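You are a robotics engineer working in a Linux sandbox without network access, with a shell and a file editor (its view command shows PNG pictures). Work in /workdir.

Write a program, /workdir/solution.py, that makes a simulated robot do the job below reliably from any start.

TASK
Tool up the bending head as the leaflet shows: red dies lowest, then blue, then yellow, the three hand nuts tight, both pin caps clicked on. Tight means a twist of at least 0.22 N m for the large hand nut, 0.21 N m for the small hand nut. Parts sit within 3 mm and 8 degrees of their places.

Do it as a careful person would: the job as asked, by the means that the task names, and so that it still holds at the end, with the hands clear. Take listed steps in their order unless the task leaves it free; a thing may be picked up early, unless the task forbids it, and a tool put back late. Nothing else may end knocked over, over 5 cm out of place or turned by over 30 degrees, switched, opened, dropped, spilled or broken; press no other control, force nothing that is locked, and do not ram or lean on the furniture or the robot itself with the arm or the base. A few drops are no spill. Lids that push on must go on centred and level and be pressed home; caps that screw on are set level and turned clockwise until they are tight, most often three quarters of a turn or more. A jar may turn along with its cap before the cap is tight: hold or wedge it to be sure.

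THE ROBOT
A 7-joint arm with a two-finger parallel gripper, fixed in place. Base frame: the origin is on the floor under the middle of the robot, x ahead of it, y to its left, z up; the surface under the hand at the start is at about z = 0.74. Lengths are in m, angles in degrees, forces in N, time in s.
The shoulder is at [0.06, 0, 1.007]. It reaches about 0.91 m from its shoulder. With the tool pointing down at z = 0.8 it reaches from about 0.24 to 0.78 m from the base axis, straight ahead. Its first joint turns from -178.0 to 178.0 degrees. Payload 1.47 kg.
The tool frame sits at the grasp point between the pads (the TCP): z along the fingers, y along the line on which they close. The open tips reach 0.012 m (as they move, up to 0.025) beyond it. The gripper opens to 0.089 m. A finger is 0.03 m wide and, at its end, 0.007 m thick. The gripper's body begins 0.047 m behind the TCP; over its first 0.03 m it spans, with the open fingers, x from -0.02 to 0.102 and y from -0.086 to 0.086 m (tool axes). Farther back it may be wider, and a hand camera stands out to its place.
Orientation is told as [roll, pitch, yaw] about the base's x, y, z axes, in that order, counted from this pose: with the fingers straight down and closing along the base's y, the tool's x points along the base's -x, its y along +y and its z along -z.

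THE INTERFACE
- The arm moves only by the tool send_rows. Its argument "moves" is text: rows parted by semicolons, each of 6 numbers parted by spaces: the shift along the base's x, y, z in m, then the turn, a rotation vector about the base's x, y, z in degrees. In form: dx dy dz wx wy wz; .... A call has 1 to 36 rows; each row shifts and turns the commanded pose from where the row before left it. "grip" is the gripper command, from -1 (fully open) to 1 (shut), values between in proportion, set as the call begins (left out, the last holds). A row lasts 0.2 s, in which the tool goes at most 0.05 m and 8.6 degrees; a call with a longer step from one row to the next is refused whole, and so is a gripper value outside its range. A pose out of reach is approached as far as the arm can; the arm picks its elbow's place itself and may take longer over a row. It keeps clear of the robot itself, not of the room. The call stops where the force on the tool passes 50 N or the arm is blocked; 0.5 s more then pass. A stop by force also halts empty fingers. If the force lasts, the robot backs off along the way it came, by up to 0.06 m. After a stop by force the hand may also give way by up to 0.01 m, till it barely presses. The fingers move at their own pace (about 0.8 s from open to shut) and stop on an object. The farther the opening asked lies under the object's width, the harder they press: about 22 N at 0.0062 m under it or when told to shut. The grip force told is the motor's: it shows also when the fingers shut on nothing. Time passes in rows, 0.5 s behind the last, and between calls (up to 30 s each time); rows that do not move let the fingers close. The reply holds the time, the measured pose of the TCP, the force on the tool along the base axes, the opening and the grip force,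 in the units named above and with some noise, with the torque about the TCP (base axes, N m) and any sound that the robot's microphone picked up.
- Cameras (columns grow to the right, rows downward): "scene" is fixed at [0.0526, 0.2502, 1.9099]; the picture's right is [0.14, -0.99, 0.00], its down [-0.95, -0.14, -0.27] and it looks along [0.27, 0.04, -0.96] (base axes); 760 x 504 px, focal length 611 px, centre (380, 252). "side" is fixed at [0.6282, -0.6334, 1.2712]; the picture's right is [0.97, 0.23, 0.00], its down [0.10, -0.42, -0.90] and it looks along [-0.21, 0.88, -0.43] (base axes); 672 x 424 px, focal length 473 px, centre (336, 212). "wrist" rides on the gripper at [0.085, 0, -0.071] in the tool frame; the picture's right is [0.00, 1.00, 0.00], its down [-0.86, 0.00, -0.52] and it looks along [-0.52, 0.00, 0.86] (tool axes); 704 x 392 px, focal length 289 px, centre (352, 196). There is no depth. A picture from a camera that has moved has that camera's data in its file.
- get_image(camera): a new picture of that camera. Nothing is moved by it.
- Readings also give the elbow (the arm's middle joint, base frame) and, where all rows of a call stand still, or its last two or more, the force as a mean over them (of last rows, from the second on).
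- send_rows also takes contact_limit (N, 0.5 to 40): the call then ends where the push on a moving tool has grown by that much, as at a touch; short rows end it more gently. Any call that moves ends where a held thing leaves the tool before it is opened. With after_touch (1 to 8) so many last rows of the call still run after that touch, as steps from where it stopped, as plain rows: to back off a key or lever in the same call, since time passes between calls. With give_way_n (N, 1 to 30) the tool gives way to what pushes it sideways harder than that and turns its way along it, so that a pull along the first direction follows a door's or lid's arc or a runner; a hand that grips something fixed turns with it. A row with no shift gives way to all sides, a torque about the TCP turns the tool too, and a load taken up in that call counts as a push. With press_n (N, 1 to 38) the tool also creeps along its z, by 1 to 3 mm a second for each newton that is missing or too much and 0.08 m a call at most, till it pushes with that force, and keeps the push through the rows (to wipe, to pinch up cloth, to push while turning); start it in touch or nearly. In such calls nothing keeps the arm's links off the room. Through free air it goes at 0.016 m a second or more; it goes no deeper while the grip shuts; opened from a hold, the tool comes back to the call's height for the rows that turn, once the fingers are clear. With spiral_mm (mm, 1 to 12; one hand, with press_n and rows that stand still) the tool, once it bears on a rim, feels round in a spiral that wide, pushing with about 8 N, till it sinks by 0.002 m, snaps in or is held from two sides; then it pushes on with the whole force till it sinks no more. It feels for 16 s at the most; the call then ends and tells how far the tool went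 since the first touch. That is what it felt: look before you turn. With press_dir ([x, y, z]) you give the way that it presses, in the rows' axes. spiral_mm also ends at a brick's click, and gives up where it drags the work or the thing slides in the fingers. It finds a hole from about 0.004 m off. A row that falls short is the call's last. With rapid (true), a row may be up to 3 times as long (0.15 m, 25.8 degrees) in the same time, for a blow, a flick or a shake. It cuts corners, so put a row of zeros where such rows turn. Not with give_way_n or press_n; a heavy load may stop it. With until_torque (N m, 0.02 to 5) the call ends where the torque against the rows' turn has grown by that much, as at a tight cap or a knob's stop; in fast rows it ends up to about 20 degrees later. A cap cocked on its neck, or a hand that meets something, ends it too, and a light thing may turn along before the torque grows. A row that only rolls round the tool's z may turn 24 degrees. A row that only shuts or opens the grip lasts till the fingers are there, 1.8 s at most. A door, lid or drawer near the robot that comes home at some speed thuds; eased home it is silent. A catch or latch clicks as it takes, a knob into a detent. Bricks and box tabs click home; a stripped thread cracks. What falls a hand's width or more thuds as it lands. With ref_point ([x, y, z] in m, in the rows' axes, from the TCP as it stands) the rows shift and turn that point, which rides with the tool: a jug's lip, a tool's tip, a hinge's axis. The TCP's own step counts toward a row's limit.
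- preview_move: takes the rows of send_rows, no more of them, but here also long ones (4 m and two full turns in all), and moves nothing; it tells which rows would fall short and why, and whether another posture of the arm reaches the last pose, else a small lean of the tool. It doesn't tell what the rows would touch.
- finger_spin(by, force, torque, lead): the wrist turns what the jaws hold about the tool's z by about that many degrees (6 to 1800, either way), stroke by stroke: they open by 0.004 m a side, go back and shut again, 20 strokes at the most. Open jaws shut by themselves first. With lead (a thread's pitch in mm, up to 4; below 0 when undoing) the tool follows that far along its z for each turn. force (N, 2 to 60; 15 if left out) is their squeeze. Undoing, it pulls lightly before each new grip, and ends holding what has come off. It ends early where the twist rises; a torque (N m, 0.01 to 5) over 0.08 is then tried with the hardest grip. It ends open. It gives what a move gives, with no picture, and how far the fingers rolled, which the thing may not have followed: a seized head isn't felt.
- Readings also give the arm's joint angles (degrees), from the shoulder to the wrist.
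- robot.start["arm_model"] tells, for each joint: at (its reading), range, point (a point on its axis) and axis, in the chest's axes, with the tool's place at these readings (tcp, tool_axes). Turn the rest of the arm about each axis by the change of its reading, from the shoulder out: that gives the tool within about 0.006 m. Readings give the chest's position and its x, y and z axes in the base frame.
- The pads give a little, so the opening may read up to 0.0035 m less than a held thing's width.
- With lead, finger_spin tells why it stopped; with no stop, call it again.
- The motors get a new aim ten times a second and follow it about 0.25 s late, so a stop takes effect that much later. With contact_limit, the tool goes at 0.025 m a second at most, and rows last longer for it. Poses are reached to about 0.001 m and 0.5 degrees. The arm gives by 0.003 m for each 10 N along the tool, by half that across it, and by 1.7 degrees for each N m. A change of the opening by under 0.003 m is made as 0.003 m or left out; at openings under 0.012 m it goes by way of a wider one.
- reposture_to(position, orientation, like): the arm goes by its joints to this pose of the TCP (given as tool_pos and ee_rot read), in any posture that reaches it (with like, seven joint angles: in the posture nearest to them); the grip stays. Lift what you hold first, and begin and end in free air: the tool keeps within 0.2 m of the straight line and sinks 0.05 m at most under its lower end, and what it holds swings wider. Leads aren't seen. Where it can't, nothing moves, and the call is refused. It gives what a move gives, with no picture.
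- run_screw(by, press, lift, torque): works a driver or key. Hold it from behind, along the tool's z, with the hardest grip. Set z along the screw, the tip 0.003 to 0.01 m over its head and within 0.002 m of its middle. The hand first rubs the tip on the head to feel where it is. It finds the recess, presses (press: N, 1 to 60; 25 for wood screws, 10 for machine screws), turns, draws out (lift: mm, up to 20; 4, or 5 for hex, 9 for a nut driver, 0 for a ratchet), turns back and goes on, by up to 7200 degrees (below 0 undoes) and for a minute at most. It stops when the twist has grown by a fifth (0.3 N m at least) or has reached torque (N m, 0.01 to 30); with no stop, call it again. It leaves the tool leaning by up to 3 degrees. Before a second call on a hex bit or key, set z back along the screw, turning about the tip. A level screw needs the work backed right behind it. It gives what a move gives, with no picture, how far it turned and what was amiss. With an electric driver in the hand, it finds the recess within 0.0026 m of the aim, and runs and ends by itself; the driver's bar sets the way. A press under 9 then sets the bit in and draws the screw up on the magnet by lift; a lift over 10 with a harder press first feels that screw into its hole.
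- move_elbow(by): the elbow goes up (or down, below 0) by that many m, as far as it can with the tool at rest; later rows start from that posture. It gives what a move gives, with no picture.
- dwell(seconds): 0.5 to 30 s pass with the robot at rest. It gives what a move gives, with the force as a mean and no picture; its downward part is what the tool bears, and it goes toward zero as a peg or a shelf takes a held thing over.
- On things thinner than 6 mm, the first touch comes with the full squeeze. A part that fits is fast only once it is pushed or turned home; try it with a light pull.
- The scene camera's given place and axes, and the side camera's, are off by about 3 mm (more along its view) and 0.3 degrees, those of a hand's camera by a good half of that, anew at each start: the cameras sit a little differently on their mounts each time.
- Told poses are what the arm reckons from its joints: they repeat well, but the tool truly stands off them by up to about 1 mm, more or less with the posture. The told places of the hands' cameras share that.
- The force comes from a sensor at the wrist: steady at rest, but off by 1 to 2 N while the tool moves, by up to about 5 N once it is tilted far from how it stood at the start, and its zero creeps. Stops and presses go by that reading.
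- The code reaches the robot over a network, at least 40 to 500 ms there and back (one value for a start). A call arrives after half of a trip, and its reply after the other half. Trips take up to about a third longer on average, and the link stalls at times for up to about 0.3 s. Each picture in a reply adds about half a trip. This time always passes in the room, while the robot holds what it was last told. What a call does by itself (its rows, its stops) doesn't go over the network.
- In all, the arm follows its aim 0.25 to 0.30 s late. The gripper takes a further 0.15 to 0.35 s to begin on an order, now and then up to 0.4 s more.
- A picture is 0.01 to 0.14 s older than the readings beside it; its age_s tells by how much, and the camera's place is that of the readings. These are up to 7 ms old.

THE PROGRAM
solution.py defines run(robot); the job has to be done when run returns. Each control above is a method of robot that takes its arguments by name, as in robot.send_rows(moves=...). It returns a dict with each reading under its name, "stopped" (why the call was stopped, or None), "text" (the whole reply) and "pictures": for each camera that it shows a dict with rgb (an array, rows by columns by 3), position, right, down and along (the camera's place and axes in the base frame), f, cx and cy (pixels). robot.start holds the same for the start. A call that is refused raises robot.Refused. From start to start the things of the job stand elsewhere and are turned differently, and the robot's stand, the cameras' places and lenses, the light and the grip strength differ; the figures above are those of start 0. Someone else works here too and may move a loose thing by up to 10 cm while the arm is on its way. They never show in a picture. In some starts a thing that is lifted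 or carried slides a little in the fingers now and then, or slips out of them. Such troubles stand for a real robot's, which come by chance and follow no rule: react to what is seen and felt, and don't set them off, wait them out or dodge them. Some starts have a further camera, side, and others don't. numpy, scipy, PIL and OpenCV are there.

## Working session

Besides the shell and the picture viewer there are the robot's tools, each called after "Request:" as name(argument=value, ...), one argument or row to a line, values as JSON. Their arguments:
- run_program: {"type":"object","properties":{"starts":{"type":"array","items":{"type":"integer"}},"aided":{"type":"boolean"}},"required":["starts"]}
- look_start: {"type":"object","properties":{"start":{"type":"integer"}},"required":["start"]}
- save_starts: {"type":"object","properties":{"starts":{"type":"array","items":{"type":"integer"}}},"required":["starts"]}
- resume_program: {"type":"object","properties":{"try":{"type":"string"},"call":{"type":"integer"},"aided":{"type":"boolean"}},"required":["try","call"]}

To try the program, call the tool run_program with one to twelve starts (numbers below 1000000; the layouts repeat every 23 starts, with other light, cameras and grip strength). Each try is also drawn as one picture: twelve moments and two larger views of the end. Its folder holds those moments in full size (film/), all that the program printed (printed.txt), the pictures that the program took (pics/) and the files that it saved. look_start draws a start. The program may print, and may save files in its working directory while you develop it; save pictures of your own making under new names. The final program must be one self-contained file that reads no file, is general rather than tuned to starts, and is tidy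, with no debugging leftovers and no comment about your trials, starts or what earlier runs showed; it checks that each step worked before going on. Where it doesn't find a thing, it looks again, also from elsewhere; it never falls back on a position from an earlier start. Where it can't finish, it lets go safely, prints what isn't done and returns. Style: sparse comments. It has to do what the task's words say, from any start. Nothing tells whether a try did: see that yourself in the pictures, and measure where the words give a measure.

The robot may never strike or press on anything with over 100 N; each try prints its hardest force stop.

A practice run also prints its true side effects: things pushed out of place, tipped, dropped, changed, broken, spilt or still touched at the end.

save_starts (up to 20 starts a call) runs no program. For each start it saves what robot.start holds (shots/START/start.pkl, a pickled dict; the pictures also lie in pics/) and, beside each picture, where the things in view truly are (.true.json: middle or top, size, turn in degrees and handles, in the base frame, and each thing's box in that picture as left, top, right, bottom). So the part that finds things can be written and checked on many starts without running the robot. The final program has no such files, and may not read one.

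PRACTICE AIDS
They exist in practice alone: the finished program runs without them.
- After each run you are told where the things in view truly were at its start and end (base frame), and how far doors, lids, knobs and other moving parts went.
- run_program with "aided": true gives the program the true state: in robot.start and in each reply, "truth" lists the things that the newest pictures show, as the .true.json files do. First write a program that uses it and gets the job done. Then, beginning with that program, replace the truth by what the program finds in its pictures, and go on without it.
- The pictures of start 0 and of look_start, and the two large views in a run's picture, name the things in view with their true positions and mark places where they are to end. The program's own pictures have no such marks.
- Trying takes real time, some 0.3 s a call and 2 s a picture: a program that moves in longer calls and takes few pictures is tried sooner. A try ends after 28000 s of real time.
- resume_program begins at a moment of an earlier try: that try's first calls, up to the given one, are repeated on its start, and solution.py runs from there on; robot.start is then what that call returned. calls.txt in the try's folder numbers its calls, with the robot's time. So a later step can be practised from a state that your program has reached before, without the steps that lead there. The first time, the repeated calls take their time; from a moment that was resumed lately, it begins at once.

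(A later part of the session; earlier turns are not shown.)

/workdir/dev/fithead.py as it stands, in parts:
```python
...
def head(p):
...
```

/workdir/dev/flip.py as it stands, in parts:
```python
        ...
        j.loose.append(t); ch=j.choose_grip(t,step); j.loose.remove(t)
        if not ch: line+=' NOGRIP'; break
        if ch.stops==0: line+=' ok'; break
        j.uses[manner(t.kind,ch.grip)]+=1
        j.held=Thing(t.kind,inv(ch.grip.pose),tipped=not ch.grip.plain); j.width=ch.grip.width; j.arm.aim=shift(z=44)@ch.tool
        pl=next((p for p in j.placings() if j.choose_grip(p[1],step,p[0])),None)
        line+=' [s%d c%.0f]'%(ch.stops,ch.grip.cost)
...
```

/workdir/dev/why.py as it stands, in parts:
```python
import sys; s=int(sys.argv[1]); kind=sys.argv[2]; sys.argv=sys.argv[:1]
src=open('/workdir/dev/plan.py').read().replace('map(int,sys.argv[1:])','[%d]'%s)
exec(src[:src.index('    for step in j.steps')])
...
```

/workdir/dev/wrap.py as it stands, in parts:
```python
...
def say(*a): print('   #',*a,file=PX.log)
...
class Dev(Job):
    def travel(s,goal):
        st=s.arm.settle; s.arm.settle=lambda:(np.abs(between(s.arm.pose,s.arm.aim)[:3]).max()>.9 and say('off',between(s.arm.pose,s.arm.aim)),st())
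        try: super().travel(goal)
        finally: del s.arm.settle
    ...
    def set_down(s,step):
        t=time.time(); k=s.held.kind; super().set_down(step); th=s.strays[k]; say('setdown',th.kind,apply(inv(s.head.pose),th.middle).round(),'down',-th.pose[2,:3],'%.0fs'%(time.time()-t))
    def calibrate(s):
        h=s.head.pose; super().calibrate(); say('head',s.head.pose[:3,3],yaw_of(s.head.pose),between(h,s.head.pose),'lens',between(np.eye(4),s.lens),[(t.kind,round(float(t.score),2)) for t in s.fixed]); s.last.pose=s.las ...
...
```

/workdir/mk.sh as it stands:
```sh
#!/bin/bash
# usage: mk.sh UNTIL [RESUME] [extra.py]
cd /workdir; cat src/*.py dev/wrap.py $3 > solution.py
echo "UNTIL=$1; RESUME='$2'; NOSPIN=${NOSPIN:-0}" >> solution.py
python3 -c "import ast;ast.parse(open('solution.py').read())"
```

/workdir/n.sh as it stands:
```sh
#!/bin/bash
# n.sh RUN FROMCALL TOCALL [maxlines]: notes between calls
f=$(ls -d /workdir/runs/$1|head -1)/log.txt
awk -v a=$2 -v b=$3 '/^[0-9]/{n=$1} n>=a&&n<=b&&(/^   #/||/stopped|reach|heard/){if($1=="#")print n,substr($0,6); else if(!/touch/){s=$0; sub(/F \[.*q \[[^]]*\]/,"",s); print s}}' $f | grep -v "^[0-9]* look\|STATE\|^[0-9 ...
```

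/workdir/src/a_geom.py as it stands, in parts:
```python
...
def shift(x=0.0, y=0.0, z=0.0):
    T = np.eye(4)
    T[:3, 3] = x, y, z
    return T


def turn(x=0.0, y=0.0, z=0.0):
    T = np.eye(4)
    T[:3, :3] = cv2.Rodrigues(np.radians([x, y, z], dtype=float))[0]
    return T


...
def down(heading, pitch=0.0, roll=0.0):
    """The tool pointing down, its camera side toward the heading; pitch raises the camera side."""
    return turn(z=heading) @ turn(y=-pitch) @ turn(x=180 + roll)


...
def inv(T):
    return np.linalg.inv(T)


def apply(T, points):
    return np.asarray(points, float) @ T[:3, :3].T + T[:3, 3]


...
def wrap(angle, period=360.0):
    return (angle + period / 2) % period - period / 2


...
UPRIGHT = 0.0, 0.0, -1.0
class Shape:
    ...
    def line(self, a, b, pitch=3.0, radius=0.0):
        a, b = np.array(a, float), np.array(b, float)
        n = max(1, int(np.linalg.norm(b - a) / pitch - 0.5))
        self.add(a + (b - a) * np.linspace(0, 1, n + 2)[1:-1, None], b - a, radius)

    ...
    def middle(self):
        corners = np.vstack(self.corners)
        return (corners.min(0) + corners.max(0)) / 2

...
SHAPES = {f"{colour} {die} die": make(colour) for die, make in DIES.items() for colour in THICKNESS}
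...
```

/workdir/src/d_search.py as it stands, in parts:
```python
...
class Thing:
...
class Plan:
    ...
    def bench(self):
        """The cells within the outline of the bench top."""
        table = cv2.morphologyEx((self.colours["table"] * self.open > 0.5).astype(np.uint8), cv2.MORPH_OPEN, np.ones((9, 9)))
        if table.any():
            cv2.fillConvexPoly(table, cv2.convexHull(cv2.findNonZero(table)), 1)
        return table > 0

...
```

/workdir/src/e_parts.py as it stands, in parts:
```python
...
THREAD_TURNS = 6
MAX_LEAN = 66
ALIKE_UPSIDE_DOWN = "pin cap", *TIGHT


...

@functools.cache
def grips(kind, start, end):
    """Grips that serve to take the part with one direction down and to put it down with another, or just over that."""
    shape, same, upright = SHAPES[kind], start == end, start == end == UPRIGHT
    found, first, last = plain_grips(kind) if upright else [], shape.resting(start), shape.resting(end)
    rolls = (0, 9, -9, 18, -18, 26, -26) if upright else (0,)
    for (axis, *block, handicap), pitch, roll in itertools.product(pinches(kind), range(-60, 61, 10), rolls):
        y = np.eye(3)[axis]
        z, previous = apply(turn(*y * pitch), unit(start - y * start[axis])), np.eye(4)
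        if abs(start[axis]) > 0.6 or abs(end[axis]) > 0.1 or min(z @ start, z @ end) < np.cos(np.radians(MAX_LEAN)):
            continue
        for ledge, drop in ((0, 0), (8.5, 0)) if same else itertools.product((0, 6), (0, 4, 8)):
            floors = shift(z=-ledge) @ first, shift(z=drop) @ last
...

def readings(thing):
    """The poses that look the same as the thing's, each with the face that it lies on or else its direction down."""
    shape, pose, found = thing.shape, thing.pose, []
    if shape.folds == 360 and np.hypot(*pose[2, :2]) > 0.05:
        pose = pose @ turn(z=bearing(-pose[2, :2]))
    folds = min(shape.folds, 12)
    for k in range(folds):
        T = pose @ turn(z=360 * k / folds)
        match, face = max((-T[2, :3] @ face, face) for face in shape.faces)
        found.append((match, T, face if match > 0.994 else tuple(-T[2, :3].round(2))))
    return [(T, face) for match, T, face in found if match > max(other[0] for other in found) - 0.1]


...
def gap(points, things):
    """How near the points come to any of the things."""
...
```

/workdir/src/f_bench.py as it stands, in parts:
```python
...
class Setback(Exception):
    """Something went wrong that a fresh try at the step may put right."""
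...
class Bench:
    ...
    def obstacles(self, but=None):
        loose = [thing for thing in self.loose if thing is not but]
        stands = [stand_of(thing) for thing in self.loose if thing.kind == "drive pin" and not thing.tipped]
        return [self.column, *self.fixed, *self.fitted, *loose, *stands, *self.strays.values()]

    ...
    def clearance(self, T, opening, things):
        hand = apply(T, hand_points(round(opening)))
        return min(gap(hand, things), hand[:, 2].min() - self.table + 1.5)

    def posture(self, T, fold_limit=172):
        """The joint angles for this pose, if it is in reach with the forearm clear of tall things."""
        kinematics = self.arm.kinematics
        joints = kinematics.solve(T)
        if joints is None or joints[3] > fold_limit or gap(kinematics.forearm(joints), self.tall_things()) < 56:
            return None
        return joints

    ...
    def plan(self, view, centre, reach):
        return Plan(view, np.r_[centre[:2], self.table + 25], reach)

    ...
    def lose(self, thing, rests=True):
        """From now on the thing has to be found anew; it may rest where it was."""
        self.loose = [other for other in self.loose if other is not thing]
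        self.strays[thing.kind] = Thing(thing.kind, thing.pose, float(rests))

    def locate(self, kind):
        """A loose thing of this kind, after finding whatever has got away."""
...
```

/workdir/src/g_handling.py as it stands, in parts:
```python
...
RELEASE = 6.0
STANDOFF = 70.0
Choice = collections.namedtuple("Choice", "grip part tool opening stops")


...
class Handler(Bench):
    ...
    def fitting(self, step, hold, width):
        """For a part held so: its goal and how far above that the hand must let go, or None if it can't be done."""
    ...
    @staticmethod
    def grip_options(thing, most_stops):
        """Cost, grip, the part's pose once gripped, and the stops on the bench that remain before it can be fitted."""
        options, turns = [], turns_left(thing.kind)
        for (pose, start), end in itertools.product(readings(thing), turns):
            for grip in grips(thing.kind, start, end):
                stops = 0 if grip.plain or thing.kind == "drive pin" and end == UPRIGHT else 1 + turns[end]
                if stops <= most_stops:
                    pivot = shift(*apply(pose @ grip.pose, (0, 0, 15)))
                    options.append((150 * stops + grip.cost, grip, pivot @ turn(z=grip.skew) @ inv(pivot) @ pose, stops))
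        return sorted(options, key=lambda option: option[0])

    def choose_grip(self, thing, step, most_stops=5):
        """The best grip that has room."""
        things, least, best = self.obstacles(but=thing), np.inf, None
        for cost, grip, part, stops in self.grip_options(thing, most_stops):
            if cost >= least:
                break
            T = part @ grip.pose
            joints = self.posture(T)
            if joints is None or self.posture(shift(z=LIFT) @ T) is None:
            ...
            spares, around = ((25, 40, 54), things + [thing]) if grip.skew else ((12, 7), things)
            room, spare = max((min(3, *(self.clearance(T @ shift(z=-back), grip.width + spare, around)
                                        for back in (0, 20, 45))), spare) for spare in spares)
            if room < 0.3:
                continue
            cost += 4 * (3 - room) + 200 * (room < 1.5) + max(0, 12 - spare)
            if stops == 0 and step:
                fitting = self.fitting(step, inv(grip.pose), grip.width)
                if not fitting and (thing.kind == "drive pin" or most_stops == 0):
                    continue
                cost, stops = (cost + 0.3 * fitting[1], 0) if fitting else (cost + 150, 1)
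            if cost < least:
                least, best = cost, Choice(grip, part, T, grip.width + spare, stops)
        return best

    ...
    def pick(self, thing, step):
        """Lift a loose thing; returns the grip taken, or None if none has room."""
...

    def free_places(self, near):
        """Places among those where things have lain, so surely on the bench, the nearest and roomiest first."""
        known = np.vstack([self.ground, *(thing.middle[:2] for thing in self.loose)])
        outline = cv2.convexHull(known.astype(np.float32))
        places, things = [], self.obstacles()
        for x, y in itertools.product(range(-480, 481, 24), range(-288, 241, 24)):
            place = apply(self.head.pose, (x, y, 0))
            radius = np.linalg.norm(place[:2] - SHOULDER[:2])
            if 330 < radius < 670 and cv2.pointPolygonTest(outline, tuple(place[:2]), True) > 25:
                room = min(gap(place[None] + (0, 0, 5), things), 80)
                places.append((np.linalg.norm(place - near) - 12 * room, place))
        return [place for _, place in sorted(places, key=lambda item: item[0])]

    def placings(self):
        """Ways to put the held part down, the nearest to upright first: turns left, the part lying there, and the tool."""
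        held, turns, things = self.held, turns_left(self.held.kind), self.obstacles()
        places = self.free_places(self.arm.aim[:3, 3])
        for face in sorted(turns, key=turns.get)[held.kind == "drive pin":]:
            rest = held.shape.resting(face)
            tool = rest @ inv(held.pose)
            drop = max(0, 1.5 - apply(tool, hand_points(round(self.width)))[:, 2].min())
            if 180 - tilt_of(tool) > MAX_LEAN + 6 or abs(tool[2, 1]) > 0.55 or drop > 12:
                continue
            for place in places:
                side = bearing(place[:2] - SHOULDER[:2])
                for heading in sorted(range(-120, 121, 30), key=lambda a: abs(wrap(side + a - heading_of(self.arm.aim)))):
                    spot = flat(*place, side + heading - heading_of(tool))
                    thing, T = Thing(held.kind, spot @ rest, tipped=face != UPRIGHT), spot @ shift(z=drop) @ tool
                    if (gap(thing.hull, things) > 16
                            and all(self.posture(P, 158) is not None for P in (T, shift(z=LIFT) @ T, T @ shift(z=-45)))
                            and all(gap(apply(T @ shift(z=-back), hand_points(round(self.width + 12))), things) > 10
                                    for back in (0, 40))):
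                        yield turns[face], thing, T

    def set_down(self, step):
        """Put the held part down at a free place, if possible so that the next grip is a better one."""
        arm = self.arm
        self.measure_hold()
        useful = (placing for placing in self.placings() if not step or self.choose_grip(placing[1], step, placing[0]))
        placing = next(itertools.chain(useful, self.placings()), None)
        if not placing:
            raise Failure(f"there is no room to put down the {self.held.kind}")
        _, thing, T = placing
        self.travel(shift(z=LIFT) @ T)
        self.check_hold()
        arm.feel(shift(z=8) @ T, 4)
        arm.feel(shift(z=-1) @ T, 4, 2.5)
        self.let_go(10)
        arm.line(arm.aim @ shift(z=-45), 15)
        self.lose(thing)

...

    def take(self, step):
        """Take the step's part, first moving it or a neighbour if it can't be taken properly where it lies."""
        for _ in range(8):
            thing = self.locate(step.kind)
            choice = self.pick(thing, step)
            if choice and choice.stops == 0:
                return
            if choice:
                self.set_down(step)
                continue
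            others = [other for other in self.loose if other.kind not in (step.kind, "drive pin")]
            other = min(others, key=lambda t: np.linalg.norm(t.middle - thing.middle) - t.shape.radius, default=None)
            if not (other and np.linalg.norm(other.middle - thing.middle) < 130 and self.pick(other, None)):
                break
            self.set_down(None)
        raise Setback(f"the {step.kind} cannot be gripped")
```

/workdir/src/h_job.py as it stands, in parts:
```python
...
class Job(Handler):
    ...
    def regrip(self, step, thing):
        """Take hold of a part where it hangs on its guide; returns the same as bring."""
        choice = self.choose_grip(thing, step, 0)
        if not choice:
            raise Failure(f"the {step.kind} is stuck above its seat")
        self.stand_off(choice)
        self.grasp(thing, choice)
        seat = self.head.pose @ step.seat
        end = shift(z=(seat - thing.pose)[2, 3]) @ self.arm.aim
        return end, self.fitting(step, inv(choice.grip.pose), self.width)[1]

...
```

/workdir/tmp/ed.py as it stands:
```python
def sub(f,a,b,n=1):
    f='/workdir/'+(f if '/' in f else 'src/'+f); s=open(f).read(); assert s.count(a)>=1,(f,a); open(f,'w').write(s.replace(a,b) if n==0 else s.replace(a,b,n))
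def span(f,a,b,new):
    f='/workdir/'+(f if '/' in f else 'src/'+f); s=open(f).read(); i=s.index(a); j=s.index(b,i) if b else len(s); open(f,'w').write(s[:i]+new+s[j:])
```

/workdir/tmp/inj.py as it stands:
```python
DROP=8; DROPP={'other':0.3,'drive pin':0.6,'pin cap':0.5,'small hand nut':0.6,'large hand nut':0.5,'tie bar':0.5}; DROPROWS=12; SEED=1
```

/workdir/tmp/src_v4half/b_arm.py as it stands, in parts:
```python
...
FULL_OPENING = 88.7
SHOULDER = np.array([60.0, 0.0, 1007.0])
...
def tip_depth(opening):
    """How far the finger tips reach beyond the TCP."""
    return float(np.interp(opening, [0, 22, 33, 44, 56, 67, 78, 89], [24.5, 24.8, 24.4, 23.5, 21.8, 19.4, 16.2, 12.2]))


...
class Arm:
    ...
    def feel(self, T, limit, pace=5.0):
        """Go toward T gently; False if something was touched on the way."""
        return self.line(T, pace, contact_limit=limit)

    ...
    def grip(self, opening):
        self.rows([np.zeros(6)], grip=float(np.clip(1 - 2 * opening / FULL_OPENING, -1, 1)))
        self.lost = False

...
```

```bash
cd /workdir && python3 - <<'E'
import sys; sys.path.insert(0,'tmp')
from ed import *
span('e_parts.py','@functools.cache\ndef turns_left','def readings','''@functools.cache
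def turns_left(kind):
    """For each face that the part can lie on, how often it has to be turned over; awkward turns count for more."""
    turns = {face: 0 if face == UPRIGHT or kind == "drive pin" else np.inf for face in SHAPES[kind].faces}
    for _, start, end in itertools.product(turns, repeat=3):
        if turns[end] + 1 < turns[start]:
            cost = min((grip.cost for grip in grips(kind, start, end)), default=np.inf)
            turns[start] = min(turns[start], turns[end] + 1 + cost / STOP_COST)
    return turns


''')
sub('e_parts.py','MAX_LEAN = 66\n','MAX_LEAN = 66\nSTOP_COST = 150\n')
f='g_handling.py'
sub(f,'options.append((150 * stops','options.append((STOP_COST * stops')
sub(f,'else (cost + 150, 1)','else (cost + STOP_COST, 1)')
sub(f,'most_stops=5','most_stops=9')
span(f,'    def take(',None,'''    def pushes(self, thing):
        """Ways to push the thing with the shut fingers: the room that it gains, and the tool before and after."""
        things, hull = self.obstacles(but=thing), thing.hull
        least, bottom = min(gap(hull, things), 0) - 2, max(hull[:, 2].min(), self.table)
        for heading in range(0, 360, 15):
            way = apply(turn(z=heading), (1, 0, 0))
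            end = thing.middle + PUSH * way
            if min(gap(hull + k * way, things) for k in (10, 25, PUSH)) < least or not self.surely_on_bench(end):
                continue
            behind = thing.middle - way * ((thing.middle - hull) @ way).max()
            for tip, (swing, back), pitch in itertools.product(np.arange(bottom + 3, hull[:, 2].max() - 3, 5)[:5],
                                                               ((0, 20), (180, 20), (90, 19), (-90, 19)), (0, 25, -20)):
                T = shift(*(behind - back * way)[:2], tip + 0.25 * abs(pitch)) @ down(heading + swing, pitch) @ shift(z=-tip_depth(0))
                path = [T @ shift(z=-45), T @ shift(z=-20), *(shift(*k * way) @ T for k in (0, 20, 40, PUSH + 5))]
                if (all(self.clearance(P, 0, things + [thing] * (k < 3)) > 2 for k, P in enumerate(path))
                        and all(self.posture(P) is not None for P in path[::5])):
                    yield gap(hull + PUSH * way, things) - 0.5 * (tip - bottom), T, path[-1]
                    break

    def shove(self, thing):
        """Push a thing that offers no grip toward open ground; False if there is no way to."""
        arm, push = self.arm, max(self.pushes(thing), key=lambda push: push[0], default=None)
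        if push:
            _, start, end = push
            arm.grip(0)
            self.travel(start @ shift(z=-STANDOFF))
            if arm.feel(start, 5):
                arm.feel(end, 8)
            arm.line(arm.aim @ shift(z=-STANDOFF), 15)
            self.lose(thing)
            arm.grip(FULL_OPENING)
        return bool(push)

    def make_room(self, thing):
        """Move the thing's nearest neighbour away, or else push the thing."""
        others = [other for other in self.loose if other is not thing and other.kind != "drive pin"]
        other = min(others, key=lambda other: gap(thing.hull, [other]), default=None)
        if thing.tipped and self.shove(thing):
            return
        if other and gap(thing.hull, [other]) < 70 and self.pick(other, None):
            self.set_down(None)
        elif not self.shove(thing):
            self.lose(thing)
            raise Setback(f"the {thing.kind} cannot be gripped")

    def take(self, step):
        """Take the step's part, first moving it or a neighbour if it can't be taken properly where it lies."""
        for _ in range(6):
            thing = self.locate(step.kind)
            choice = self.pick(thing, step)
            if not choice:
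                self.make_room(self.locate(step.kind))
            elif choice.stops:
                self.set_down(step)
            else:
                return
        raise Setback(f"the {step.kind} is still not held for fitting")
''')
sub(f,'STANDOFF = 70.0\n','STANDOFF = 70.0\nPUSH = 50.0\n')
span(f,'    def free_places','    def placings','''    def surely_on_bench(self, place):
        """Whether the place lies well among those where things have lain."""
        known = np.vstack([self.ground, *(thing.middle[:2] for thing in self.loose)])
        return cv2.pointPolygonTest(cv2.convexHull(known.astype(np.float32)), tuple(place[:2]), True) > 25

    def free_places(self, near):
        """Places within easy reach, the nearest and roomiest first."""
        places, things = [], self.obstacles()
        for x, y in itertools.product(range(-480, 481, 24), range(-288, 241, 24)):
            place = apply(self.head.pose, (x, y, 0))
            if 330 < np.linalg.norm(place[:2] - SHOULDER[:2]) < 670 and self.surely_on_bench(place):
                places.append((np.linalg.norm(place - near) - 12 * min(gap(place[None] + (0, 0, 5), things), 80), place))
        return [place for _, place in sorted(places, key=lambda item: item[0])][:80]

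''')
sub('dev/flip.py',"        if not ch: line+=' NOGRIP'; break","        if not ch:\n            p=max(j.pushes(t),key=lambda p:p[0],default=None); line+=' NOGRIP at %s'%apply(inv(j.head.pose),t.middle).round()\n            if not p: line+=' NOPUSH'; break\n            line+=' push%.0f'%p[0]; t=Thing(t.kind,shift(*(p[2]-p[1])[:3,3]*.9)@t.pose,tipped=True); continue")
sub('dev/flip.py',"s%d c","s%.1f c")
sub('dev/wrap.py',"    def calibrate(s):","    def shove(s,t):\n        n=PX.n; r=super().shove(t); say('shove',t.kind,r,'from call',n); return r\n    def calibrate(s):")
E
(timeout 550 python3 dev/flip.py 021_start12 1 70 > tmp/f1.txt 2>&1 &  timeout 550 python3 dev/flip.py 021_start2 2 70 > tmp/f2.txt 2>&1; wait); cat tmp/f1.txt tmp/f2.txt | wc -l;  cat tmp/f1.txt tmp/f2.txt | grep -E "NO|LOOP|!|\].*\].*\]|Error|line"
```

```text
140
bwd f3 r717 gap28: [s3.4 c21]f3 [s2.2 c26]f4 [s1.0 c29]f0 ok 2s
shn f1 r632 gap18: [s3.5 c21]f1 [s2.1 c53]f3 [s1.0 c25]f0 ok 3s
ywd f3 r440 gap9: [s3.0 c46]f3 [s2.2 c26]f4 [s1.0 c31]f0 ok 3s
lhn f2 r364 gap21: NOGRIP at [  54. -144.   16.] push49 [s1.0 c20]f0 ok 10s
pc f2 r400 gap3: NOGRIP at [ 121. -115.    9.] push26 [s1.0 c51]f0 ok 7s
lhn f3 r381 gap9: [s2.1 c22]f3 [s2.1 c10]f3 [s2.1 c29]f3 [s2.1 c29]f3 [s1.0 c12]f0 ok 6s
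bwd f3 r608 gap1: [s3.4 c30]f3 [s2.2 c27]f4 [s1.0 c30]f0 ok 2s
lhn f2 r367 gap19: [s2.1 c38]f2 [s2.1 c20]f2 [s2.1 c20]f2 [s2.1 c38]f2 [s2.1 c38]f2 [s1.0 c20]f0 ok 7s
shn f1 r617 gap7: [s3.5 c21]f1 [s2.1 c53]f3 [s1.0 c18]f0 ok 2s
bwd f1 r708 gap100: [s3.4 c21]f1 [s2.2 c30]f4 [s1.0 c29]f0 ok 1s
shn f2 r617 gap4: NOGRIP at [-21. 107.  11.] push25 [s2.1 c20]f2 [s1.0 c30]f0 ok 6s
bwd f5 r595 gap3: NOGRIP at [ 405. -179.   14.] NOPUSH 2s
rbd f4 r457 gap18: [s4.1 c40]f4 [s2.9 c26]f3 [s1.0 c139]f0 ok 3s
bbd f1 r707 gap43: [s3.3 c16]f1 [s2.1 c24]f2 [s1.0 c19]f0 ok 2s
ybd f4 r796 gap31: [s4.1 c89]f4 [s2.9 c26]f3 [s1.0 c142]f0 ok 2s
dp f1 r629 gap1: NOGRIP at [-139.    7.    7.] push2 ok 4s
ybd f1 r758 gap59: [s3.3 c24]f1 [s2.1 c23]f2 [s1.0 c21]f0 ok 1s
bwd f3 r577 gap4: [s3.4 c53]f3 [s2.2 c25]f4 [s1.0 c29]f0 ok 1s
bbd f1 r714 gap100: [s3.3 c16]f1 [s2.1 c24]f2 [s1.0 c19]f0 ok 2s
ybd f1 r746 gap44: [s3.3 c24]f1 [s2.1 c23]f2 [s1.0 c21]f0 ok 1s
rpd f1 r857 gap78: NOGRIP at [348. 171.  15.] NOPUSH 0s
```

```bash
cd /workdir && python3 - <<'E'
import sys; sys.path.insert(0,'tmp')
from ed import *
f='g_handling.py'
sub(f,'''    def grip_options(thing, most_stops):''','''    def grip_options(thing):''')
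sub(f,'''                if stops <= most_stops:
                    pivot = shift(*apply(pose @ grip.pose, (0, 0, 15)))
                    options.append(''','''                pivot = shift(*apply(pose @ grip.pose, (0, 0, 15)))
                options.append(''')
sub(f,'''    def choose_grip(self, thing, step, most_stops=9):
        """The best grip that has room."""
        things, least, best = self.obstacles(but=thing), np.inf, None
        for cost, grip, part, stops in self.grip_options(thing, most_stops):
            if cost >= least:''','''    def choose_grip(self, thing, step, budget=np.inf, direct=False):
        """The best grip that has room and costs less than the budget; a direct one serves for fitting."""
        things, least, best = self.obstacles(but=thing), budget, None
        for cost, grip, part, stops in self.grip_options(thing):
            if cost >= least or direct and stops:''')
sub(f,'(thing.kind == "drive pin" or most_stops == 0)','(thing.kind == "drive pin" or direct)')
sub(f,'''        useful = (placing for placing in self.placings() if not step or self.choose_grip(placing[1], step, placing[0]))
''','''        useful = (placing for placing in self.placings()
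                  if not step or self.choose_grip(placing[1], step, STOP_COST * placing[0] + 110))
''')
sub('h_job.py','self.choose_grip(thing, step, 0)','self.choose_grip(thing, step, direct=True)')
sub(f,'''    def surely_on_bench(self, place):
        """Whether the place lies well among those where things have lain."""''','''    def inland(self, place):
        """How far the place lies within those where things have lain, so surely on the bench."""''')
sub(f,'tuple(place[:2]), True) > 25','tuple(place[:2]), True)')
sub(f,'and self.surely_on_bench(place):','and self.inland(place) > 25:')
sub(f,'''            end = thing.middle + PUSH * way
            if min(gap(hull + k * way, things) for k in (10, 25, PUSH)) < least or not self.surely_on_bench(end):''','''            if (min(gap(hull + k * way, things) for k in (10, 25, PUSH)) < least
                    or self.inland(thing.middle + PUSH * way) < min(0, self.inland(thing.middle) - 10)):''')
sub('dev/flip.py',"j.choose_grip(p[1],step,p[0])","j.choose_grip(p[1],step,150*p[0]+110)")
sub('dev/plan.py',"j.choose_grip(p[1],step,p[0])","j.choose_grip(p[1],step,150*p[0]+110)")
E
(timeout 550 python3 dev/flip.py 021_start12 1 60 > tmp/f1.txt 2>&1 &  (timeout 250 python3 dev/plan.py $(seq 0 22) > tmp/f3.txt 2>&1; timeout 300 python3 dev/flip.py 021_start2 2 50 > tmp/f2.txt 2>&1); wait); cat tmp/f1.txt tmp/f2.txt | wc -l;  cat tmp/f1.txt tmp/f2.txt | grep -E "NO|LOOP|!|\].*\].*\].*\]|Error|line| [0-9][0-9]s"; cat tmp/f3.txt
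```

```text
110
lhn f2 r364 gap21: NOGRIP at [  54. -144.   16.] push49 [s1.0 c20]f0 ok 14s
pc f2 r400 gap3: NOGRIP at [ 121. -115.    9.] push26 [s1.0 c51]f0 ok 7s
bwd f5 r595 gap3: NOGRIP at [ 405. -179.   14.] push15 [s2.7 c21]f2 [s1.0 c110]f0 ok 3s
tb f2 r660 gap15: [s2.2 c29]f3 [s1.0 c37]f0 ok 20s
dp f1 r629 gap1: NOGRIP at [-139.    7.    7.] push2 ok 4s
0  rbd:D r647 c0 lean0 sp7 rbd short 30 bbd short 4 ybd short 0 dp short 0 rcd short 16 bcd short 0 ycd short 0 rwd short 22 bwd:F r526 c48 lean9 sp7 roll-9 ywd short 0 rpd short 14 bpd short 0 ypd short 0 pc short 0 pc short 0 shn short 0 tb short 0 lhn short 0 19.7s
1  ycd:F r811 c54 lean40 sp12 3.6s
2  rpd:F r814 c45 lean30 sp12 bpd:F r757 c58 lean13 sp12 roll9 pc:F r736 c45 lean10 sp7 9.8s
3  3.3s
4  tb:F r828 c103 lean50 sp54 sk-15 lhn:D r424 c0 lean0 sp7 5.0s
5  bpd:F r792 c71 lean30 sp54 sk15 tb:F r716 c53 lean9 sp12 roll9 12.2s
6  3.4s
7  ypd:F r819 c69 lean40 sp12 2.4s
8  rbd:F r638 c58 lean13 sp7 roll-9 ybd:F r747 c57 lean9 sp12 roll9 rwd:F r582 c39 lean10 sp7 bpd:F r774 c55 lean40 sp12 7.1s
9  tb:F r729 c53 lean9 sp12 roll9 lhn:F r424 c64 lean60 sp12 roll-4 50.8s
10  ybd:F r745 c57 lean9 sp12 roll-9 tb:F r767 c56 lean20 sp12 5.1s
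11  rcd:F r832 c49 lean40 sp12 4.0s
12  bpd:F r761 c85 lean20 sp54 sk-30 4.4s
13  rwd:F r842 c52 lean40 sp12 tb:F r808 c102 lean30 sp54 sk30 2.6s
14  3.2s
15  10.9s
16  ybd:F r671 c103 lean10 sp12 TAB rwd:F r763 c54 lean13 sp12 roll9 bwd:F r807 c130 lean30 sp12 8.4s
17  ypd:F r804 c103 lean40 sp54 sk-30 3.4s
18  3.4s
19  3.5s
20  rbd:F r588 c76 lean0 sp12 TAB lhn:D r393 c0 lean0 sp7 5.2s
21  bpd:F r775 c78 lean40 sp54 sk-15 3.7s
22  3.0s
```

```bash
cd /workdir && echo "DROP=6; DROPP={'other':0.3,'drive pin':0.5,'pin cap':0.4,'small hand nut':0.6,'large hand nut':0.5,'tie bar':0.4}; DROPROWS=12; SEED=2" > tmp/inj.py && NOSPIN=1 ./mk.sh 5 '' tmp/inj.py
```

```text
(no output)
```

Request:
run_program(
  starts=[0,3,7],
)

```text
start 0: the program ran to its end; ended at 514 s after 239 calls; force stops 0; side effects: none; picture: runs/023_start0/film.png
truly, at the start (base frame, m): large bend die middle [0.464, 0.505, 0.755], turned -35.0 degrees; medium bend die middle [0.013, 0.585, 0.753], turned 1.0 degrees; small bend die middle [0.346, 0.527, 0.751], turned -122.0 degrees; large clamp die middle [0.282, 0.664, 0.755], turned 48.0 degrees; medium clamp die middle [0.26, 0.432, 0.753], turned -52.0 degrees; small clamp die middle [0.12, 0.369, 0.751], turned -108.0 degrees; large wiper die middle [0.602, -0.074, 0.755], turned -85.0 degrees; medium wiper die middle [0.514, 0.233, 0.753], turned 47.0 degrees; small wiper die middle [0.487, -0.014, 0.751], turned -15.0 degrees; large pressure die middle [0.608, 0.095, 0.755], turned 20.0 degrees; medium pressure die middle [0.73, 0.168, 0.753], turned -155.0 degrees; small pressure die middle [0.736, 0.007, 0.751], turned -55.0 degrees; drive pin middle [0.165, 0.68, 0.799], turned 61.0 degrees; tie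 bar middle [0.651, 0.277, 0.748], turned -4.0 degrees; small hand nut middle [0.249, 0.339, 0.754], turned -64.0 degrees; large hand nut middle [0.189, 0.283, 0.754], turned -129.0 degrees
truly, at the end (base frame, m): large bend die middle [0.43, 0.359, 0.795], turned -45.0 degrees; medium bend die middle [0.43, 0.359, 0.823], turned -45.0 degrees; small bend die middle [0.43, 0.359, 0.847], turned -45.0 degrees; large clamp die middle [0.399, 0.412, 0.795], turned -45.0 degrees; medium clamp die middle [0.26, 0.432, 0.753], turned -52.0 degrees; small clamp die middle [0.12, 0.369, 0.751], turned -108.0 degrees; large wiper die middle [0.602, -0.074, 0.755], turned -85.0 degrees; medium wiper die middle [0.514, 0.233, 0.753], turned 47.0 degrees; small wiper die middle [0.487, -0.014, 0.751], turned -15.0 degrees; large pressure die middle [0.608, 0.095, 0.755], turned 20.0 degrees; medium pressure die middle [0.73, 0.168, 0.753], turned -155.0 degrees; small pressure die middle [0.736, 0.007, 0.751], turned -55.0 degrees; drive pin middle [0.446, 0.379, 0.826], turned 150.0 degrees; tie bar middle [0.651, 0.277, 0.748], turned -4.0 degrees; small hand nut middle [0.249, 0.339, 0.754], turned -64.0 degrees; large hand nut middle [0.189, 0.283, 0.754], turned -129.0 degrees
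INJECT red bend die [-125.  120.  105.] call 49
OK red bend die 94s 68
INJECT drive pin [-262.   74.  174.] call 156
OK drive pin 121s 62
fitted 5
calls 239 real 393 s

start 3: the program ran to its end; ended at 758 s after 329 calls; force stops 0; side effects: none; picture: runs/023_start3/film.png
truly, at the start (base frame, m): large bend die middle [0.554, 0.219, 0.755], turned -91.0 degrees; medium bend die middle [0.417, 0.496, 0.753], turned -60.0 degrees; small bend die middle [0.534, 0.305, 0.751], turned 72.0 degrees; large clamp die middle [0.71, 0.197, 0.755], turned 162.0 degrees; medium clamp die middle [0.71, 0.313, 0.753], turned -89.0 degrees; small clamp die middle [0.358, 0.293, 0.751], turned -12.0 degrees; large wiper die middle [0.6, -0.188, 0.755], turned 89.0 degrees; medium wiper die middle [0.397, -0.16, 0.753], turned 85.0 degrees; small wiper die middle [0.679, -0.063, 0.751], turned -141.0 degrees; large pressure die middle [0.4, -0.247, 0.755], turned -2.0 degrees; medium pressure die middle [0.789, -0.183, 0.753], turned 158.0 degrees; small pressure die middle [0.41, -0.344, 0.751], turned -87.0 degrees; drive pin middle [0.508, 0.411, 0.799], turned 6.0 degrees; tie bar middle [0.549, -0.307, 0.748], turned -173.0 degrees; small hand nut middle [0.465, -0.123, 0.754], turned 151.0 degrees; large hand nut middle [0.429, 0.209, 0.754], turned -50.0 degrees
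truly, at the end (base frame, m): large bend die middle [0.558, 0.05, 0.795], turned -90.0 degrees; medium bend die middle [0.558, 0.05, 0.823], turned -90.0 degrees; small bend die middle [0.558, 0.05, 0.847], turned -90.0 degrees; large clamp die middle [0.574, 0.109, 0.795], turned -90.0 degrees; medium clamp die middle [0.71, 0.313, 0.753], turned -89.0 degrees; small clamp die middle [0.358, 0.293, 0.751], turned -12.0 degrees; large wiper die middle [0.6, -0.188, 0.755], turned 89.0 degrees; medium wiper die middle [0.397, -0.16, 0.753], turned 85.0 degrees; small wiper die middle [0.679, -0.063, 0.751], turned -141.0 degrees; large pressure die middle [0.4, -0.247, 0.755], turned -2.0 degrees; medium pressure die middle [0.789, -0.183, 0.753], turned 158.0 degrees; small pressure die middle [0.41, -0.344, 0.751], turned -87.0 degrees; drive pin middle [0.582, 0.053, 0.826], turned 159.0 degrees; tie bar middle [0.549, -0.307, 0.748], turned -173.0 degrees; small hand nut middle [0.465, -0.123, 0.754], turned 151.0 degrees; large hand nut middle [0.429, 0.209, 0.754], turned -50.0 degrees
INJECT blue bend die [-414. -107.  133.] call 82
OK blue bend die 63s 40
INJECT yellow bend die [-194.   -1.   94.] call 122
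OK yellow bend die 117s 72
INJECT drive pin [-196.   23.  184.] call 194
OK drive pin 174s 87
INJECT red clamp die [-108.  103.  110.] call 281
OK red clamp die 81s 61
fitted 5
calls 329 real 535 s

start 7: the program ran to its end; ended at 1569 s after 665 calls; force stops 0; side effects: none; picture: runs/023_start7/film.png
truly, at the start (base frame, m): large bend die middle [0.497, 0.198, 0.755], turned -99.0 degrees; medium bend die middle [0.397, 0.155, 0.753], turned 17.0 degrees; small bend die middle [0.687, 0.262, 0.751], turned -151.0 degrees; large clamp die middle [0.753, 0.129, 0.755], turned 4.0 degrees; medium clamp die middle [0.55, 0.294, 0.753], turned -165.0 degrees; small clamp die middle [0.464, 0.31, 0.751], turned -152.0 degrees; large wiper die middle [0.432, -0.268, 0.755], turned 58.0 degrees; medium wiper die middle [0.756, -0.134, 0.753], turned 93.0 degrees; small wiper die middle [0.419, -0.422, 0.751], turned -60.0 degrees; large pressure die middle [0.408, 0.005, 0.755], turned 86.0 degrees; medium pressure die middle [0.687, -0.192, 0.753], turned -93.0 degrees; small pressure die middle [0.864, -0.291, 0.751], turned 15.0 degrees; drive pin middle [0.517, 0.431, 0.799], turned 34.0 degrees; tie bar middle [0.702, -0.279, 0.748], turned 5.0 degrees; small hand nut middle [0.36, 0.249, 0.754], turned 25.0 degrees; large hand nut middle [0.477, 0.081, 0.754], turned 58.0 degrees
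truly, at the end (base frame, m): large bend die middle [0.608, 0.0, 0.795], turned -90.0 degrees; medium bend die middle [0.608, 0.0, 0.823], turned -90.0 degrees; small bend die middle [0.608, 0.002, 0.847], turned -76.0 degrees; large clamp die middle [0.623, 0.216, 0.755], turned -99.0 degrees; medium clamp die middle [0.55, 0.294, 0.753], turned -165.0 degrees; small clamp die middle [0.464, 0.31, 0.751], turned -152.0 degrees; large wiper die middle [0.588, -0.049, 0.795], turned -90.0 degrees; medium wiper die middle [0.588, -0.049, 0.823], turned -90.0 degrees; small wiper die middle [0.419, -0.422, 0.751], turned -60.0 degrees; large pressure die middle [0.408, 0.005, 0.755], turned 86.0 degrees; medium pressure die middle [0.687, -0.192, 0.753], turned -93.0 degrees; small pressure die middle [0.864, -0.291, 0.751], turned 15.0 degrees; drive pin middle [0.637, -0.014, 0.831], turned -169.0 degrees; tie bar middle [0.702, -0.279, 0.748], turned 5.0 degrees; small hand nut middle [0.36, 0.249, 0.754], turned 25.0 degrees; large hand nut middle [0.464, 0.05, 0.758], turned 21.0 degrees
INJECT blue bend die [-100.  -93.  116.] call 75
OK blue bend die 51s 38
INJECT drive pin [-337.  -25.  174.] call 135
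FAIL drive pin CAP call 370
INJECT red clamp die [-125.   35.  176.] call 558
FAIL red clamp die CAP call 628
fitted 5
calls 665 real 1533 s
```

```bash
cd /workdir; ./n.sh 023_start7 120 420 70; echo; ./n.sh 023_start7 420 630 50
```

```text
122 seat yellow bend die [ 0.23 -0.3 -0.22 0 0 0.08] 0.97
128 grip drive pin [-431 -81 58] [ 43 629 860 -13 -0 0] cost 0 w 18 skew 0 stops 0 open 30
132 INJECT drive pin [-337 -25 174] call 135
135 SETBACK a held thing left the tool
140 seat drive pin None
143 changes [[-335, -23, 10], [-298, 6, 10], [-461, -81, 10]]
151 examine drive pin ([-325, -10, 7]), 'down', [ 1 , -0 , -0.06]), '0.55', True_) 16.1s
153 grip drive pin [-325 -10 7] [ 27 623 772 -86 30 2] cost 24 w 18 skew 0 stops 0 open 25
159 hold drive pin  ([18.25, 0.13, 23.29]), [ 1.1 , 15.8 , 2.36])) 0.77
160 334.9 travel 7 [ -2.4 11.9 234.5] ['out of reach, approached as far as the arm can: row 1 (row 1: joint 5 at its end (1 is at the shoulder); short
160 SETBACK None
162 hold drive pin  False 0.77
167 setdown drive pin [-120 -192 7] down [ 1 -0 -0.06] 12s
169 354.8 move_elbow 1 {'by': 0.2} [ 13.7 -14 215.3] ['out of reach, approached as far as the arm can: row 1']
170 seat drive pin None
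173 changes [[-137, -152, 10], [-447, -82, 10], [-480, -77, 10]]
181 examine drive pin None 17.1s
187 401.1 move_elbow 1 {'by': 0.2} [-446.8 -81.5 109.5] ['out of reach, approached as far as the arm can: row 1']
190 examine drive pin None 19.5s
198 examine drive pin None 18.6s
204 450.0 move_elbow 1 {'by': 0.2} [-120.4 -191.8 107.2] ['out of reach, approached as far as the arm can: row 1']
207 examine drive pin ([-121, -191, 4]), 'down', [ 0.99, 0.03, -0.14]), '0.70', True_) 24.6s
209 grip drive pin [-121 -191 4] [ 19 414 772 1 -0 25] cost 24 w 18 skew 0 stops 0 open 30
215 hold drive pin  ([-1.44, 0.31, -4.14]), [ 0.07, -2.52, 0.09])) 0.77
217 hold drive pin  ([-1.31, -0.05, -1.56]), [ 0.04, -1.4 , 0.06])) 0.97
227 lower drive pin end [ -3.55 10.29 130.46] short 16 False calls 9
230 hold drive pin  ([ 0.73, 0.6 , -4.5 ]), [-0.18, -1.34, -0.31])) 0.75
232 hold drive pin  ([-0.65, -0.12, -2.37]), [0, 0, 0])) 0.80
242 lower drive pin end [ -3.43 14.01 126.6 ] short 18 False calls 9
245 hold drive pin  ([ -5.52, -0.19, -12.47]), [ 0.05, -10.07, 0.09])) 0.91
247 hold drive pin  ([-0.23, -0.08, -0.2 ]), [-0, -0, 0])) 0.86
257 lower drive pin end [ -3.32 11.5 123.37] short 26 False calls 9
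260 hold drive pin  ([ 1.84, 0.07, -2.33]), [0, 0, 0])) 0.75
270 lower drive pin end [ -3.4 13.15 120.91] short 32 False calls 9
271 SETBACK the drive pin does not go on
273 hold drive pin  ([ 2.16, -0.13, -1.58]), [-0, -0, -0])) 0.75
278 setdown drive pin [-216 24 7] down [ 1 -0 -0.06] 11s
280 637.4 move_elbow 1 {'by': 0.2} [ 42.6 50.8 215.6] ['out of reach, approached as far as the arm can: row 1']
281 seat drive pin None
284 changes [[-244, 7, 10], [-460, -81, 10]]
292 examine drive pin None 13.7s
298 686.0 move_elbow 1 {'by': 0.2} [-460.9 -80 109.1] ['out of reach, approached as far as the arm can: row 1']
301 examine drive pin None 17.4s
309 examine drive pin ([-207, 20, 5]), 'down', [ 0.99, 0.01, -0.12]), '0.59', True_) 17.1s
312 729.5 move_elbow 1 {'by': 0.2} [-280 -5.4 94.3] ['out of reach, approached as far as the arm can: row 1']
312 grip drive pin [-207 20 5] [ 25 599 772 -95 -27 2] cost 24 w 18 skew 0 stops 0 open 30
318 hold drive pin  ([ 1.01, -0.19, -1.91]), [-0, -0, -0])) 0.83
328 lower drive pin end [ 15.57 33.01 132.63] short 14 False calls 9
331 hold drive pin  ([ 1.17, 0.71, -1.24]), [-0, -0, 0])) 0.91
341 lower drive pin end [ 13.88 33.72 132.93] short 16 False calls 9
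344 hold drive pin  ([ 0.99, 0.05, -0.62]), [-0, -0, 0])) 0.84
354 lower drive pin end [ 12.82 33.77 133.41] short 18 False calls 9
357 hold drive pin  ([ 1.03, 0.44, -1.39]), [-0, -0, 0])) 0.87
367 lower drive pin end [ 11.09 34.2 133.51] short 20 True calls 9
370 FAIL CAP
376 grip red clamp die [-128 153 15] [ 10 716 779 -6 -0 0] cost 0 w 42 skew 0 stops 0 open 54
382 hold red clamp die  ([ 1.46, 0.34, -0.36]), [0 , 0 , 0.29])) 0.86
392 lower red clamp die end [-49.34 23.39 77.9 ] short 16 False calls 9
393 SETBACK the red clamp die has shifted in the hand
395 hold red clamp die  ([ 0.02, -0.17, 0.62]), [0.68, 1.55, 0.04])) 0.83
400 setdown red clamp die [-216 24 15] down [-0 -0 -1] 9s
402 seat red clamp die None
405 changes [[-219, 31, 10]]
407 examine red clamp die ([-217, 24, 15]), 'down', [-0, -0, -1]), '1.00', False) 3.1s
410 grip red clamp die [-216 24 15] [ 20 610 779 121 0 -0] cost 0 w 42 skew 0 stops 0 open 54
416 hold red clamp die  ([ 0.01, -0.25, -0.31]), [0 , 0 , 0.15])) 0.92

426 lower red clamp die end [-46.77 23.27 77.54] short 0 False calls 9
429 hold red clamp die  ([ 0.29, 0.15, -0.22]), [0 , 0 , 0.06])) 0.93
439 lower red clamp die end [-46.47 23.15 77.32] short 0 False calls 9
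442 hold red clamp die  ([ 0.68, 0.12, -0.84]), [0 , 0 , 0.07])) 0.90
452 lower red clamp die end [-45.79 23.05 76.48] short 0 False calls 9
455 hold red clamp die  ([ 1.02, 0.14, -0.91]), [0 , 0 , 0.02])) 0.94
465 lower red clamp die end [-44.77 22.92 75.57] short 0 False calls 9
466 SETBACK the red clamp die does not go on
468 hold red clamp die  ([-1.44, -0.48, 0.72]), [-0.02, 2.98, -0.1 ])) 0.92
473 setdown red clamp die [-216 24 15] down [-0 -0 -1] 13s
475 seat red clamp die None
478 changes [[-221, 29, 10]]
480 examine red clamp die ([-216, 25, 15]), 'down', [-0, -0, -1]), '1.00', False) 3.8s
483 grip red clamp die [-216 25 15] [ 20 599 779 61 -0 -0] cost 0 w 42 skew 0 stops 0 open 54
489 hold red clamp die  ([ 0.15, -0.05, -0.3 ]), [0 , 0 , 0.14])) 0.95
499 lower red clamp die end [-47.32 23.27 78.15] short 0 False calls 9
502 hold red clamp die  ([ 0.06, 0.24, -0.13]), [-0.15, -5.2 , -0.16])) 0.94
502 SETBACK the red clamp die has shifted in the hand
504 hold red clamp die  ([-0.01, 0.01, 0.01]), [0, 0, 0])) 0.95
509 setdown red clamp die [-216 24 15] down [-0 -0 -1] 13s
511 seat red clamp die None
514 changes [[-217, 24, 10]]
516 examine red clamp die ([-215, 23, 15]), 'down', [-0, -0, -1]), '1.00', False) 3.4s
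519 grip red clamp die [-215 23 15] [ 20 592 779 -149 0 0] cost 0 w 42 skew 0 stops 0 open 54
525 hold red clamp die  ([-0.02, 0.08, -0.32]), [-0 , -0 , 0.07])) 0.97
535 lower red clamp die end [-47.65 23.17 79.34] short 14 False calls 9
538 hold red clamp die  ([ 1.39, -0.09, 1.18]), [ 0.46, 5.14, -0 ])) 0.86
540 hold red clamp die  ([ 0.41, 0.19, -0.35]), [ 0 , -0 , 0.04])) 0.91
550 lower red clamp die end [-45.92 23.61 78.52] short 30 False calls 9
553 hold red clamp die  ([ 2.29, -0.07, 1.3 ]), [-0.53, 7.65, -0.24])) 0.91
553 SETBACK the red clamp die has shifted in the hand
555 hold red clamp die  ([ 0.27, -0 , -0.13]), [-0 , 0 , -0.04])) 0.96
555 INJECT red clamp die [-125 35 176] call 558
562 seat red clamp die None
565 changes [[-428, 164, 10]]
567 examine red clamp die ([-416, 155, 15]), 'down', [-0, -0, -1]), '1.00', False) 3.6s
570 grip red clamp die [-416 155 15] [ 31 802 771 34 17 -25] cost 47 w 46 skew 0 stops 1 open 58
575 hold red clamp die  ([-3.45, -0.99, -0.36]), [ 1.92, -4.66, 1.5 ])) 0.79
580 setdown red clamp die [-360 24 15] down [-0 -0 -1] 21s
583 changes [[-365, 31, 10]]
585 examine red clamp die ([-362, 25, 15]), 'down', [-0, -0, -1]), '1.00', False) 3.9s
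588 grip red clamp die [-361 25 15] [ 32 676 779 120 0 -0] cost 0 w 42 skew 0 stops 0 open 54
594 hold red clamp die  ([ 0.05, -0.3 , 0.13]), [-0 , 0 , 0.06])) 0.99
604 lower red clamp die end [-47.69 23.32 78.89] short 0 False calls 9
607 hold red clamp die  ([-0.04, 0.18, -0.8 ]), [-0.13, -4.96, 0.08])) 0.91
609 hold red clamp die  ([ 0.32, -0.05, 0.14]), [ 0.01, -0 , -0.08])) 0.94
619 lower red clamp die end [-44.18 23.28 76.48] short 44 False calls 9
620 SETBACK the red clamp die has shifted in the hand
622 hold red clamp die  ([-1.31, 0.3 , 1.03]), [ 0.03, -1.5 , 0.06])) 0.95
627 setdown red clamp die [-216 24 15] down [-0 -0 -1] 37s
```

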